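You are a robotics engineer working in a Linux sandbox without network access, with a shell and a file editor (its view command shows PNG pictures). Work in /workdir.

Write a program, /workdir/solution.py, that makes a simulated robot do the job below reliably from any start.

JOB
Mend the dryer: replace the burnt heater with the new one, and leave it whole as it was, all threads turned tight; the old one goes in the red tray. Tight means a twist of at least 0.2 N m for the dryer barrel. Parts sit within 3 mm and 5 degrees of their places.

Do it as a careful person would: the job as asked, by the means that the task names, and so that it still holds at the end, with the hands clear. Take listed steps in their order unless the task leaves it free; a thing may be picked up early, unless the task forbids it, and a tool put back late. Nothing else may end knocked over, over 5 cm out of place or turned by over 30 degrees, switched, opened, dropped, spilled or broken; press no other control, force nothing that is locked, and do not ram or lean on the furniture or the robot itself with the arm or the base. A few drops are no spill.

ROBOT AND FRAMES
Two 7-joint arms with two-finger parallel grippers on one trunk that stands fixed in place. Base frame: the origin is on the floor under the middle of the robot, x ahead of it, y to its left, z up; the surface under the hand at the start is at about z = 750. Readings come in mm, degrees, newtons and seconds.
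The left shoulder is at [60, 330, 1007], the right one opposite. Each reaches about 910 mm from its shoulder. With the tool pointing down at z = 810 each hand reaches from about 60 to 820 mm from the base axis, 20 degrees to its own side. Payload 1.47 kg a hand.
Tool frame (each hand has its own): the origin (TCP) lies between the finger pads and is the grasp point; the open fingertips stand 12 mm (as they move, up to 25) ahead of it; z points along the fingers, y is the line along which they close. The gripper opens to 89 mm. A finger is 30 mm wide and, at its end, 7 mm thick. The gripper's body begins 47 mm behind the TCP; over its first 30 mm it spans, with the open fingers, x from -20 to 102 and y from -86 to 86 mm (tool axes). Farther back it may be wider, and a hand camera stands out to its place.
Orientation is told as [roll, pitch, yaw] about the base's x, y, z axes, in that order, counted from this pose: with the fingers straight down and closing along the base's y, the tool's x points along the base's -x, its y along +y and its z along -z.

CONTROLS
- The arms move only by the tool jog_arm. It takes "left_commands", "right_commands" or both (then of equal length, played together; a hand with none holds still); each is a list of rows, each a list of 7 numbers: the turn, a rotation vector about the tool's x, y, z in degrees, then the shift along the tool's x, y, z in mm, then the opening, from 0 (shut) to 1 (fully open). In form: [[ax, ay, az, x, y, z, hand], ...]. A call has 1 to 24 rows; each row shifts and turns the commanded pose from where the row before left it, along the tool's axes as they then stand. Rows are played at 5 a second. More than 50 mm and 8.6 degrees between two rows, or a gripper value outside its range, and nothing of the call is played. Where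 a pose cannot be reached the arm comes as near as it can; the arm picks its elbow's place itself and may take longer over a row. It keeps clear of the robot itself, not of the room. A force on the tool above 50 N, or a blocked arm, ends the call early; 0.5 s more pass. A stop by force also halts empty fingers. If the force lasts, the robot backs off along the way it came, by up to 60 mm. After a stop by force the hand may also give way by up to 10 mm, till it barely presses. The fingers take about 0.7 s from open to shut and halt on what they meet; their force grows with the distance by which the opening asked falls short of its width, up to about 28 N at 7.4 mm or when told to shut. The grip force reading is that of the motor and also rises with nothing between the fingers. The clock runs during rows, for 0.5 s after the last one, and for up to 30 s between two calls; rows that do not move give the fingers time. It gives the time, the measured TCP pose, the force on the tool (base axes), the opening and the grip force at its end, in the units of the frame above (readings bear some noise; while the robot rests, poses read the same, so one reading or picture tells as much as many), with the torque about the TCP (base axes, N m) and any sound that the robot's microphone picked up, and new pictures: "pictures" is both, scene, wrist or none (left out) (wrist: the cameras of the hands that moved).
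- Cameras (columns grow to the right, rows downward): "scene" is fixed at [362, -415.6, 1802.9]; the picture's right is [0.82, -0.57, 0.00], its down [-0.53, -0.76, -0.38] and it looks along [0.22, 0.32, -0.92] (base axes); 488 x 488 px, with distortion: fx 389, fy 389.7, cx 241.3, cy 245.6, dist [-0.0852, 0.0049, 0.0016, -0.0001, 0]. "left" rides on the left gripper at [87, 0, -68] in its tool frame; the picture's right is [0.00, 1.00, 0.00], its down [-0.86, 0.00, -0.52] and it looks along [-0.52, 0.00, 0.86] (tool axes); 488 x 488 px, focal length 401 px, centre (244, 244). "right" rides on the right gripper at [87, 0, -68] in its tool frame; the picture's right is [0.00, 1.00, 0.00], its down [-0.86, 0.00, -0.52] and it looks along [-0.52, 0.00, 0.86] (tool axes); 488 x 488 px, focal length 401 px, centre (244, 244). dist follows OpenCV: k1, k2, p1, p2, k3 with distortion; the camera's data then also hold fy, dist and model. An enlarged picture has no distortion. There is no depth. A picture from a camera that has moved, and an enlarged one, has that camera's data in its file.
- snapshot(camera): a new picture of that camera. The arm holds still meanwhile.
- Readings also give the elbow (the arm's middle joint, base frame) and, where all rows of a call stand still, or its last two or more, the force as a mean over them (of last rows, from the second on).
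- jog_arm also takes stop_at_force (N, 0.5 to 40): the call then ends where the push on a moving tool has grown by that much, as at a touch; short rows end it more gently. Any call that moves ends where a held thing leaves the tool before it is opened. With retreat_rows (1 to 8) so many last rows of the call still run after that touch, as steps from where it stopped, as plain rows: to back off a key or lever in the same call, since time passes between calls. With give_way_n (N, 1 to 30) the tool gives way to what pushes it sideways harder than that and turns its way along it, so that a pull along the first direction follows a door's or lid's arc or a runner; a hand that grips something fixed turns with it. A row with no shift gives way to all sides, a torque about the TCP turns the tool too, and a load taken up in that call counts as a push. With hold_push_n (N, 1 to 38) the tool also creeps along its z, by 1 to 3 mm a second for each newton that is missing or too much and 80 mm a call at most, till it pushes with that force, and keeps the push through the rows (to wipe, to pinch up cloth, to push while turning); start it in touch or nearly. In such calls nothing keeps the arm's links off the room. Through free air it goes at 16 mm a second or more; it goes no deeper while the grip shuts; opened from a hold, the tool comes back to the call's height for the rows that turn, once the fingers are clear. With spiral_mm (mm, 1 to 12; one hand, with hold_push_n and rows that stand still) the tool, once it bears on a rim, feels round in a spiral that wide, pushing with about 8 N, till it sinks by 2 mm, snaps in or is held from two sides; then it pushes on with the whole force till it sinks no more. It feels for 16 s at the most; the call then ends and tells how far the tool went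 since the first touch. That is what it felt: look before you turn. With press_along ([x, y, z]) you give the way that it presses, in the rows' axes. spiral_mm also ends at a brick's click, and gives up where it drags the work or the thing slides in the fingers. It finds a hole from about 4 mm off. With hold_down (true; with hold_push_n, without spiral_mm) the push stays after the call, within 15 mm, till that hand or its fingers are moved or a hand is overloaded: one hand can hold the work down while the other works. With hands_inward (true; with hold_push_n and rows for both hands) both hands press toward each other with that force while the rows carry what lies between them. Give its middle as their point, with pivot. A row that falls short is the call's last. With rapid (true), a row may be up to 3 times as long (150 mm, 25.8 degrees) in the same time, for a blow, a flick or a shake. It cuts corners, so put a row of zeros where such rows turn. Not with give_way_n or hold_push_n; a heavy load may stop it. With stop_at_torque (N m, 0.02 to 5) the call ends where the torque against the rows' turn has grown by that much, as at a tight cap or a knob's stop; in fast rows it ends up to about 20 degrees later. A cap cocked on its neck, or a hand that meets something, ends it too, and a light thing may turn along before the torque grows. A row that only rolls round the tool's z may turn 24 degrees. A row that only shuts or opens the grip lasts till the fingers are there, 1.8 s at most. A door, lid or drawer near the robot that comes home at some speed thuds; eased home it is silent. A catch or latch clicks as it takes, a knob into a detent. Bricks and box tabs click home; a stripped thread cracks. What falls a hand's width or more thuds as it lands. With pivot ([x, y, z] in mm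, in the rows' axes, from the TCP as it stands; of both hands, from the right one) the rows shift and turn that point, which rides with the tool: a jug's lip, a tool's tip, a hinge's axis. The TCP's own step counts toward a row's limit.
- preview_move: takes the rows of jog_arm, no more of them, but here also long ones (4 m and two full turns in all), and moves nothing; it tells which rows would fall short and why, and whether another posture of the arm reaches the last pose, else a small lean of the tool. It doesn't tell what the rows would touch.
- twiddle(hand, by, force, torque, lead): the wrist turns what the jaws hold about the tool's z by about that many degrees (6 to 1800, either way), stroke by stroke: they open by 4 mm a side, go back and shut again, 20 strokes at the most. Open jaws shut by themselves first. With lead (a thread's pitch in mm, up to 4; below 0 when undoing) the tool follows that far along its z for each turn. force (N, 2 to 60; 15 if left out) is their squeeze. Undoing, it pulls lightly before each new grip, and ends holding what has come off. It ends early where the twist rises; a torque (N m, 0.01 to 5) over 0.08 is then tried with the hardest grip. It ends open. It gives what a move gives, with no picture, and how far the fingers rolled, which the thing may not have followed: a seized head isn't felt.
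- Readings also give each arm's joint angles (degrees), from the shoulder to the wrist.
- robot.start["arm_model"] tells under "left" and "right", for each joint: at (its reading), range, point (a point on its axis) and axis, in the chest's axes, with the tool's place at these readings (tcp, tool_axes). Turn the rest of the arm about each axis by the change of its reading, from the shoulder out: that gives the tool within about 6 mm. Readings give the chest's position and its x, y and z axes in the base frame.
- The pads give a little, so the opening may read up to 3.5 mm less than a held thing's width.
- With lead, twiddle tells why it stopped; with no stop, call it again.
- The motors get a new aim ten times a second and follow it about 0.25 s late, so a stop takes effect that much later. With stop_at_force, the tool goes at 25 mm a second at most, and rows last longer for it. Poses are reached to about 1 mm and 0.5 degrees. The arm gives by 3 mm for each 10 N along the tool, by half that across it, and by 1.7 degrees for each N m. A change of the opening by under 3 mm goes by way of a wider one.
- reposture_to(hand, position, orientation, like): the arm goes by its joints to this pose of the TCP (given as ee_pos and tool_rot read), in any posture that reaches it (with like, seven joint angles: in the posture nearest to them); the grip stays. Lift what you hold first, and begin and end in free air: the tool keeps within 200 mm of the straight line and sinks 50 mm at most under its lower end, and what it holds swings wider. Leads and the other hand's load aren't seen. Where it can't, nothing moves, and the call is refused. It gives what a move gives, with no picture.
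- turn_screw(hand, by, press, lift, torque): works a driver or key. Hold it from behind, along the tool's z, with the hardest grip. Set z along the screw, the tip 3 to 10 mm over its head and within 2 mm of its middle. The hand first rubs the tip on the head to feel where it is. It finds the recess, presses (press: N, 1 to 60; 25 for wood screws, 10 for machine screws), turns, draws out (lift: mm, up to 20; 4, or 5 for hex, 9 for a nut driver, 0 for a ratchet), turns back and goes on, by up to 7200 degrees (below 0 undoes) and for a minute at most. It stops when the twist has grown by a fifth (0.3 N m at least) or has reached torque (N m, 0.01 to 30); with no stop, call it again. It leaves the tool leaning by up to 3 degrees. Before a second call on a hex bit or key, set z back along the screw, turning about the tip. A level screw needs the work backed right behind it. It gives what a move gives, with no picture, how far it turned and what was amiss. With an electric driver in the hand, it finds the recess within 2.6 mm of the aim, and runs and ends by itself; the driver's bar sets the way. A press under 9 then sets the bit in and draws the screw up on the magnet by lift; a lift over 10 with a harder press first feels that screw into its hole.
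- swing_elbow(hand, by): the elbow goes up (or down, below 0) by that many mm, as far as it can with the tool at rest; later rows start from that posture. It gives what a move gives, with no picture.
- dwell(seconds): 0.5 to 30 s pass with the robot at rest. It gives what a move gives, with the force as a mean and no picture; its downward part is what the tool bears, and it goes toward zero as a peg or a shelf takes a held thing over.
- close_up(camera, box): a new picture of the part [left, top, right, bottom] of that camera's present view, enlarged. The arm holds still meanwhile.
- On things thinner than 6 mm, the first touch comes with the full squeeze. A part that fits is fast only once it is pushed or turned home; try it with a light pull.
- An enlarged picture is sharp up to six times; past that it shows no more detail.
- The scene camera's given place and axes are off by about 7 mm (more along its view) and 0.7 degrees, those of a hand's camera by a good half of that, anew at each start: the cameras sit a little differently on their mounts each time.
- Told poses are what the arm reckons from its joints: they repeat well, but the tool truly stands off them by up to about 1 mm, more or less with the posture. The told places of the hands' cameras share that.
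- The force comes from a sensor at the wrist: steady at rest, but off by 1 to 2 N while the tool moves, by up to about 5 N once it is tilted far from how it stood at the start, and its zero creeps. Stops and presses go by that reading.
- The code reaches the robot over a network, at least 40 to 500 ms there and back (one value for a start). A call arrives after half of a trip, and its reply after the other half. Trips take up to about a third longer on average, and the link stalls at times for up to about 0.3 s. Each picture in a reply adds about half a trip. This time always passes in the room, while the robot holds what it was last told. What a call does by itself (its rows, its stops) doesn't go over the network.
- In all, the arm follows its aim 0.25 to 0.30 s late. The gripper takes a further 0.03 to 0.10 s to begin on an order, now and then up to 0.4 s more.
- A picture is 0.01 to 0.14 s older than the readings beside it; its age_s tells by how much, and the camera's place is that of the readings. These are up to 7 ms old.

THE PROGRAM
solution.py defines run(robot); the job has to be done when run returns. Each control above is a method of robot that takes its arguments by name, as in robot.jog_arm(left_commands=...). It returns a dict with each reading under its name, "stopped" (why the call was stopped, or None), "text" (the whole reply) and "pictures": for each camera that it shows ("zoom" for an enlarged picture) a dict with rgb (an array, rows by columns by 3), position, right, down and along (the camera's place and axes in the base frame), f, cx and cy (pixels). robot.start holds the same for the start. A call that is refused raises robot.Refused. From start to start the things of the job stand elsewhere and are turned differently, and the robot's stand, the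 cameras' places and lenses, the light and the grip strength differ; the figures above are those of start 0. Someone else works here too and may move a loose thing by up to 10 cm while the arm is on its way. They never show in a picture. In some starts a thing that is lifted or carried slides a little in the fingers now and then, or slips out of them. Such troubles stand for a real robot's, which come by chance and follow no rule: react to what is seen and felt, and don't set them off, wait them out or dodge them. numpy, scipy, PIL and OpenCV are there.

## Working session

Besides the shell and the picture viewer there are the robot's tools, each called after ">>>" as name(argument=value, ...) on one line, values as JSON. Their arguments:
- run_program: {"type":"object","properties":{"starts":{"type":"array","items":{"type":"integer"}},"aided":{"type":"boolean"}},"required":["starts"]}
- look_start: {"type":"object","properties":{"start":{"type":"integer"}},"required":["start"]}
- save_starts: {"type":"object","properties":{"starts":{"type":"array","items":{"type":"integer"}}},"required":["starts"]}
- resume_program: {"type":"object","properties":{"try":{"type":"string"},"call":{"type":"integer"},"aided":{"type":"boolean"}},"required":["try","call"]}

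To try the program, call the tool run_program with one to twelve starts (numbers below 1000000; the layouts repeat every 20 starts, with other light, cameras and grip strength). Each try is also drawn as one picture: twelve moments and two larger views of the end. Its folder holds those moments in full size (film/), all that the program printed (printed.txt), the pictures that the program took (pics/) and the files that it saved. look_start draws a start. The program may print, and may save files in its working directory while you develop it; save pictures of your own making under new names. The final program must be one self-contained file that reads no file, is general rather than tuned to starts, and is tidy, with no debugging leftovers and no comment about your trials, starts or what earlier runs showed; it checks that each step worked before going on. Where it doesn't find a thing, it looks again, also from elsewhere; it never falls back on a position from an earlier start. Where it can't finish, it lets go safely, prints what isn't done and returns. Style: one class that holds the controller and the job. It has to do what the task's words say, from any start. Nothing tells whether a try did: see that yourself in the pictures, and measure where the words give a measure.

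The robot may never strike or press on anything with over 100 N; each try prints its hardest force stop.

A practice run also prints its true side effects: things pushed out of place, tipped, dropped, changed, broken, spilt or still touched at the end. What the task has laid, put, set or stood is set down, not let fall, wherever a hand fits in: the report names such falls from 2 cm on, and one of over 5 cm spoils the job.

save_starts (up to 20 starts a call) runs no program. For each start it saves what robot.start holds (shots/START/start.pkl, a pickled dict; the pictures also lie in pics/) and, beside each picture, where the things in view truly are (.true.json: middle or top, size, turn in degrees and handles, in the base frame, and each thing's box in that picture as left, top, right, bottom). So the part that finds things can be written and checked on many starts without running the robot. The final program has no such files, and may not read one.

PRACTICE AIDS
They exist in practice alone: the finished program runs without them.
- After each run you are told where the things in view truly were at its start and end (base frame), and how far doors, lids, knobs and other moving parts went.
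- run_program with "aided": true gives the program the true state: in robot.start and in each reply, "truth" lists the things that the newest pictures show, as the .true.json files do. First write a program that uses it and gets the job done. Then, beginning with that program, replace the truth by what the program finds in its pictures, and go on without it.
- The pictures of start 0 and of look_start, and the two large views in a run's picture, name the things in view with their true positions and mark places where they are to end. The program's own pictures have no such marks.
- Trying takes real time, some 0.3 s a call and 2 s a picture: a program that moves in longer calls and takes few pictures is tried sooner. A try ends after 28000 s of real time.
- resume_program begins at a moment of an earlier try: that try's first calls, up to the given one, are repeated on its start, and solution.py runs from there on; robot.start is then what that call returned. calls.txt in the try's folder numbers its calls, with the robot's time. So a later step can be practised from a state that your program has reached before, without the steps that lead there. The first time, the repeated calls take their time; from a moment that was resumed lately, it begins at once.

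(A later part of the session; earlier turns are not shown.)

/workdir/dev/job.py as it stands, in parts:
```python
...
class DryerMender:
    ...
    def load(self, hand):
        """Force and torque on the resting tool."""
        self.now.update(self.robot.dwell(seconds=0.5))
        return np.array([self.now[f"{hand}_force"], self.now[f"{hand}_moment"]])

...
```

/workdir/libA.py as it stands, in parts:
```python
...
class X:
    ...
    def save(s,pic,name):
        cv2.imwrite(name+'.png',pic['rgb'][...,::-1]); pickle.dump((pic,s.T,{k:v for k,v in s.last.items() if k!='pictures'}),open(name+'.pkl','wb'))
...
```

View /workdir/v.png

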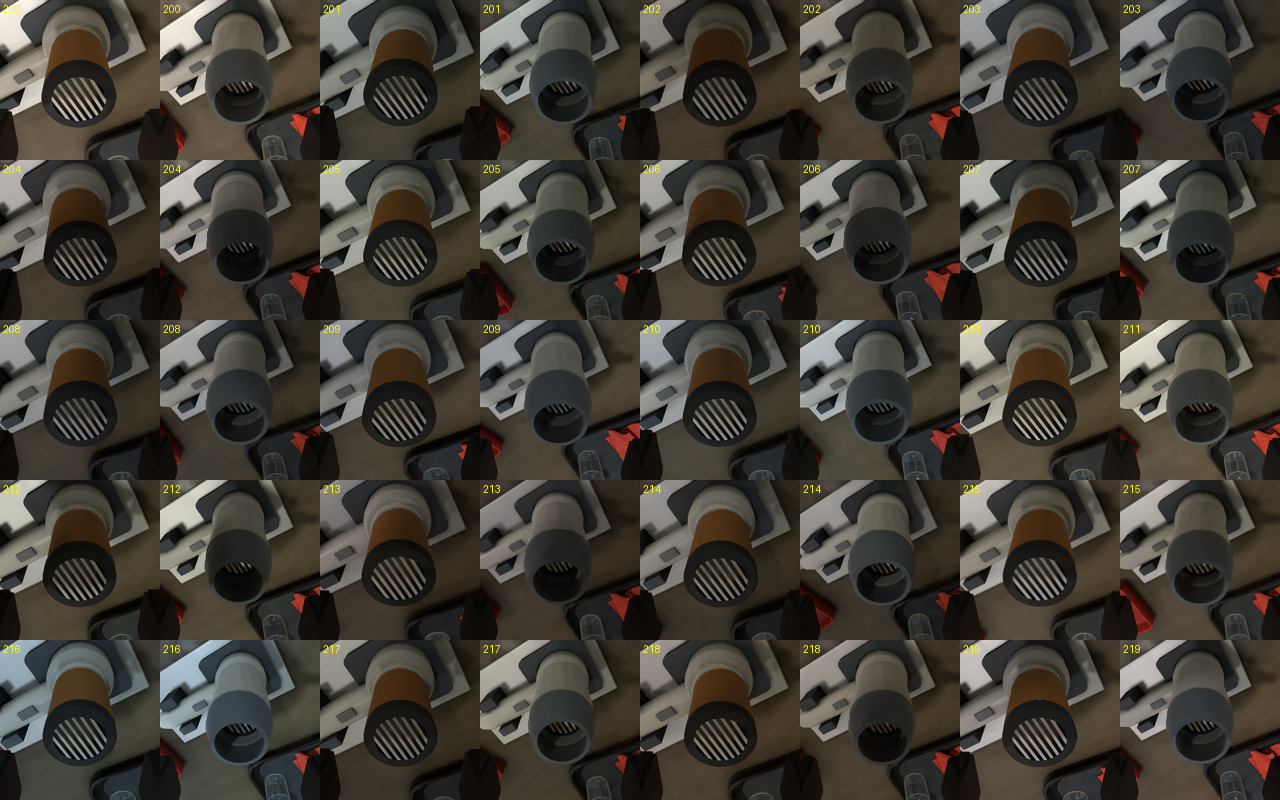

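```bash
cd /workdir/runs; python - <<'E'
import glob,json,numpy as np
from PIL import Image, ImageDraw
Rt=np.column_stack([[0,1,0],[-0.8563,0,-0.5165],[-0.5165,0,0.8563]])
def hand(f):
    j=json.load(open(f[:-3]+'json')); T=np.column_stack([j['right'],j['down'],j['along']])@Rt.T
    return np.array(j['position'])-T@np.array([87,0,-68])
d='029_start215'
P=sorted(glob.glob(d+'/pics/*_zoom.png'))
C=[int(l.split()[0]) for l in open(d+'/calls.txt') if 'close_up' in l]
sel=[(c,p) for c,p in zip(C,P) if c in (164,166,170,172,179,182,190,194,196,217,223,233)]
s=256; im=Image.new('RGB',(s*4,s*3))
for k,(c,p) in enumerate(sel):
    q=Image.open(p).resize((s,s)); ImageDraw.Draw(q).text((3,3),f'{c} {hand(p).round()}',fill='yellow'); im.paste(q,(s*(k%4),s*(k//4)))
im.save('/workdir/v.png')
# hand height at the pictures that follow a touch (dwell) and precede a release
for d in sorted(glob.glob('027_start2*')+glob.glob('029_start2*')):
    P=sorted(glob.glob(d+'/pics/*_zoom.png')); K=[l.split()[3][0] for l in open(d+'/calls.txt')]
    I=[i for i,k in enumerate(K) if k=='c']; S=''.join(K)
    print(d[-3:],[int(round(hand(p)[2])) for i,p in zip(I,P) if K[i-1]=='d' and not S[i+1:].startswith('jd')])
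E
```

```text
200 [825, 781, 792, 853, 848, 886]
201 [825, 782, 793, 851, 847, 885]
202 [826, 781, 793, 852, 848, 886]
203 [826, 782, 793, 853, 848, 886]
204 [827, 781, 793, 852, 848, 889]
205 [826, 780, 792, 854, 848, 885]
206 [825, 781, 793, 853, 847, 888]
207 [825, 781, 793, 853, 848, 886]
208 [825, 782, 793, 853, 848, 886]
209 [824, 781, 792, 863, 855, 888]
210 [826, 781, 793, 852, 847, 886]
211 [826, 781, 792, 853, 848, 886]
212 [825, 781, 792, 865, 847, 899]
213 [825, 780, 792, 853, 848, 886]
214 [829, 782, 793, 853, 848, 885]
215 [826, 788, 793, 853, 847, 885]
216 [825, 781, 793, 853, 848, 886]
217 [825, 782, 792, 852, 848, 885]
218 [825, 781, 792, 851, 847, 886]
219 [825, 781, 796, 853, 848, 886]
```

View /workdir/v.png

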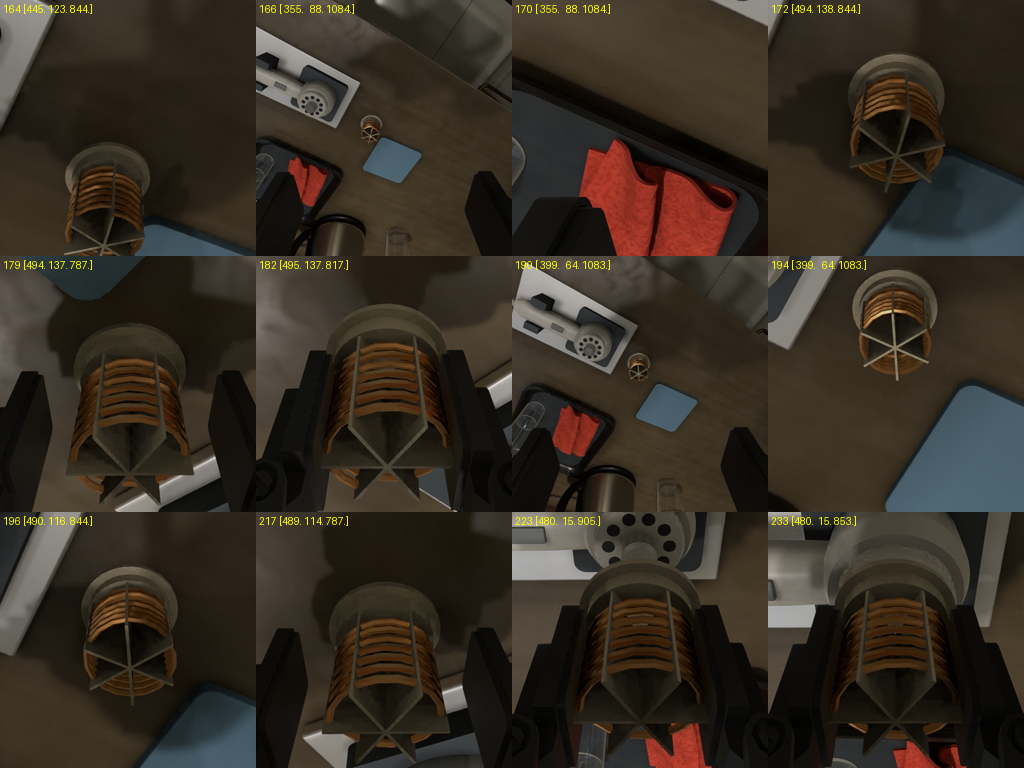

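```bash
cd /workdir; cmp solution.py runs/029_start219/solution.py && echo "identical to the tested file"; python -m pyflakes solution.py; grep -n "open(\|truth\|pickle\|^import\|^from\|^class \|print(\|^#" solution.py; wc -l solution.py
```

```text
identical to the tested file
5:from types import SimpleNamespace
7:import cv2
8:import numpy as np
9:from scipy.spatial.transform import Rotation
17:# ---------------------------------------------------------------- geometry
69:# ------------------------------------------------------------------ vision
522:# A part's facts: the height of its foot on the dryer, the slack of that height (well under the lowest ledge
523:# that it can catch on), how far above its foot it is held, and its width there.
527:# The heat shield with the grille on it, without it, as it shows in the fingers, and the grille alone.
552:# ---------------------------------------------------------------- the job
594:class DryerMender:
1324:                print(f"The {hand} hand is not clear, because {trouble}.")
1338:                print(f"Stopped because {trouble}. Not done: " + "; ".join(step[0] for step in steps[index:]) + ".")
1341:            print(f"The dryer is mended, and its barrel is tightened with {self.twist:.2f} N m.")
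1346 solution.py
python3.13: No module named pyflakes
```

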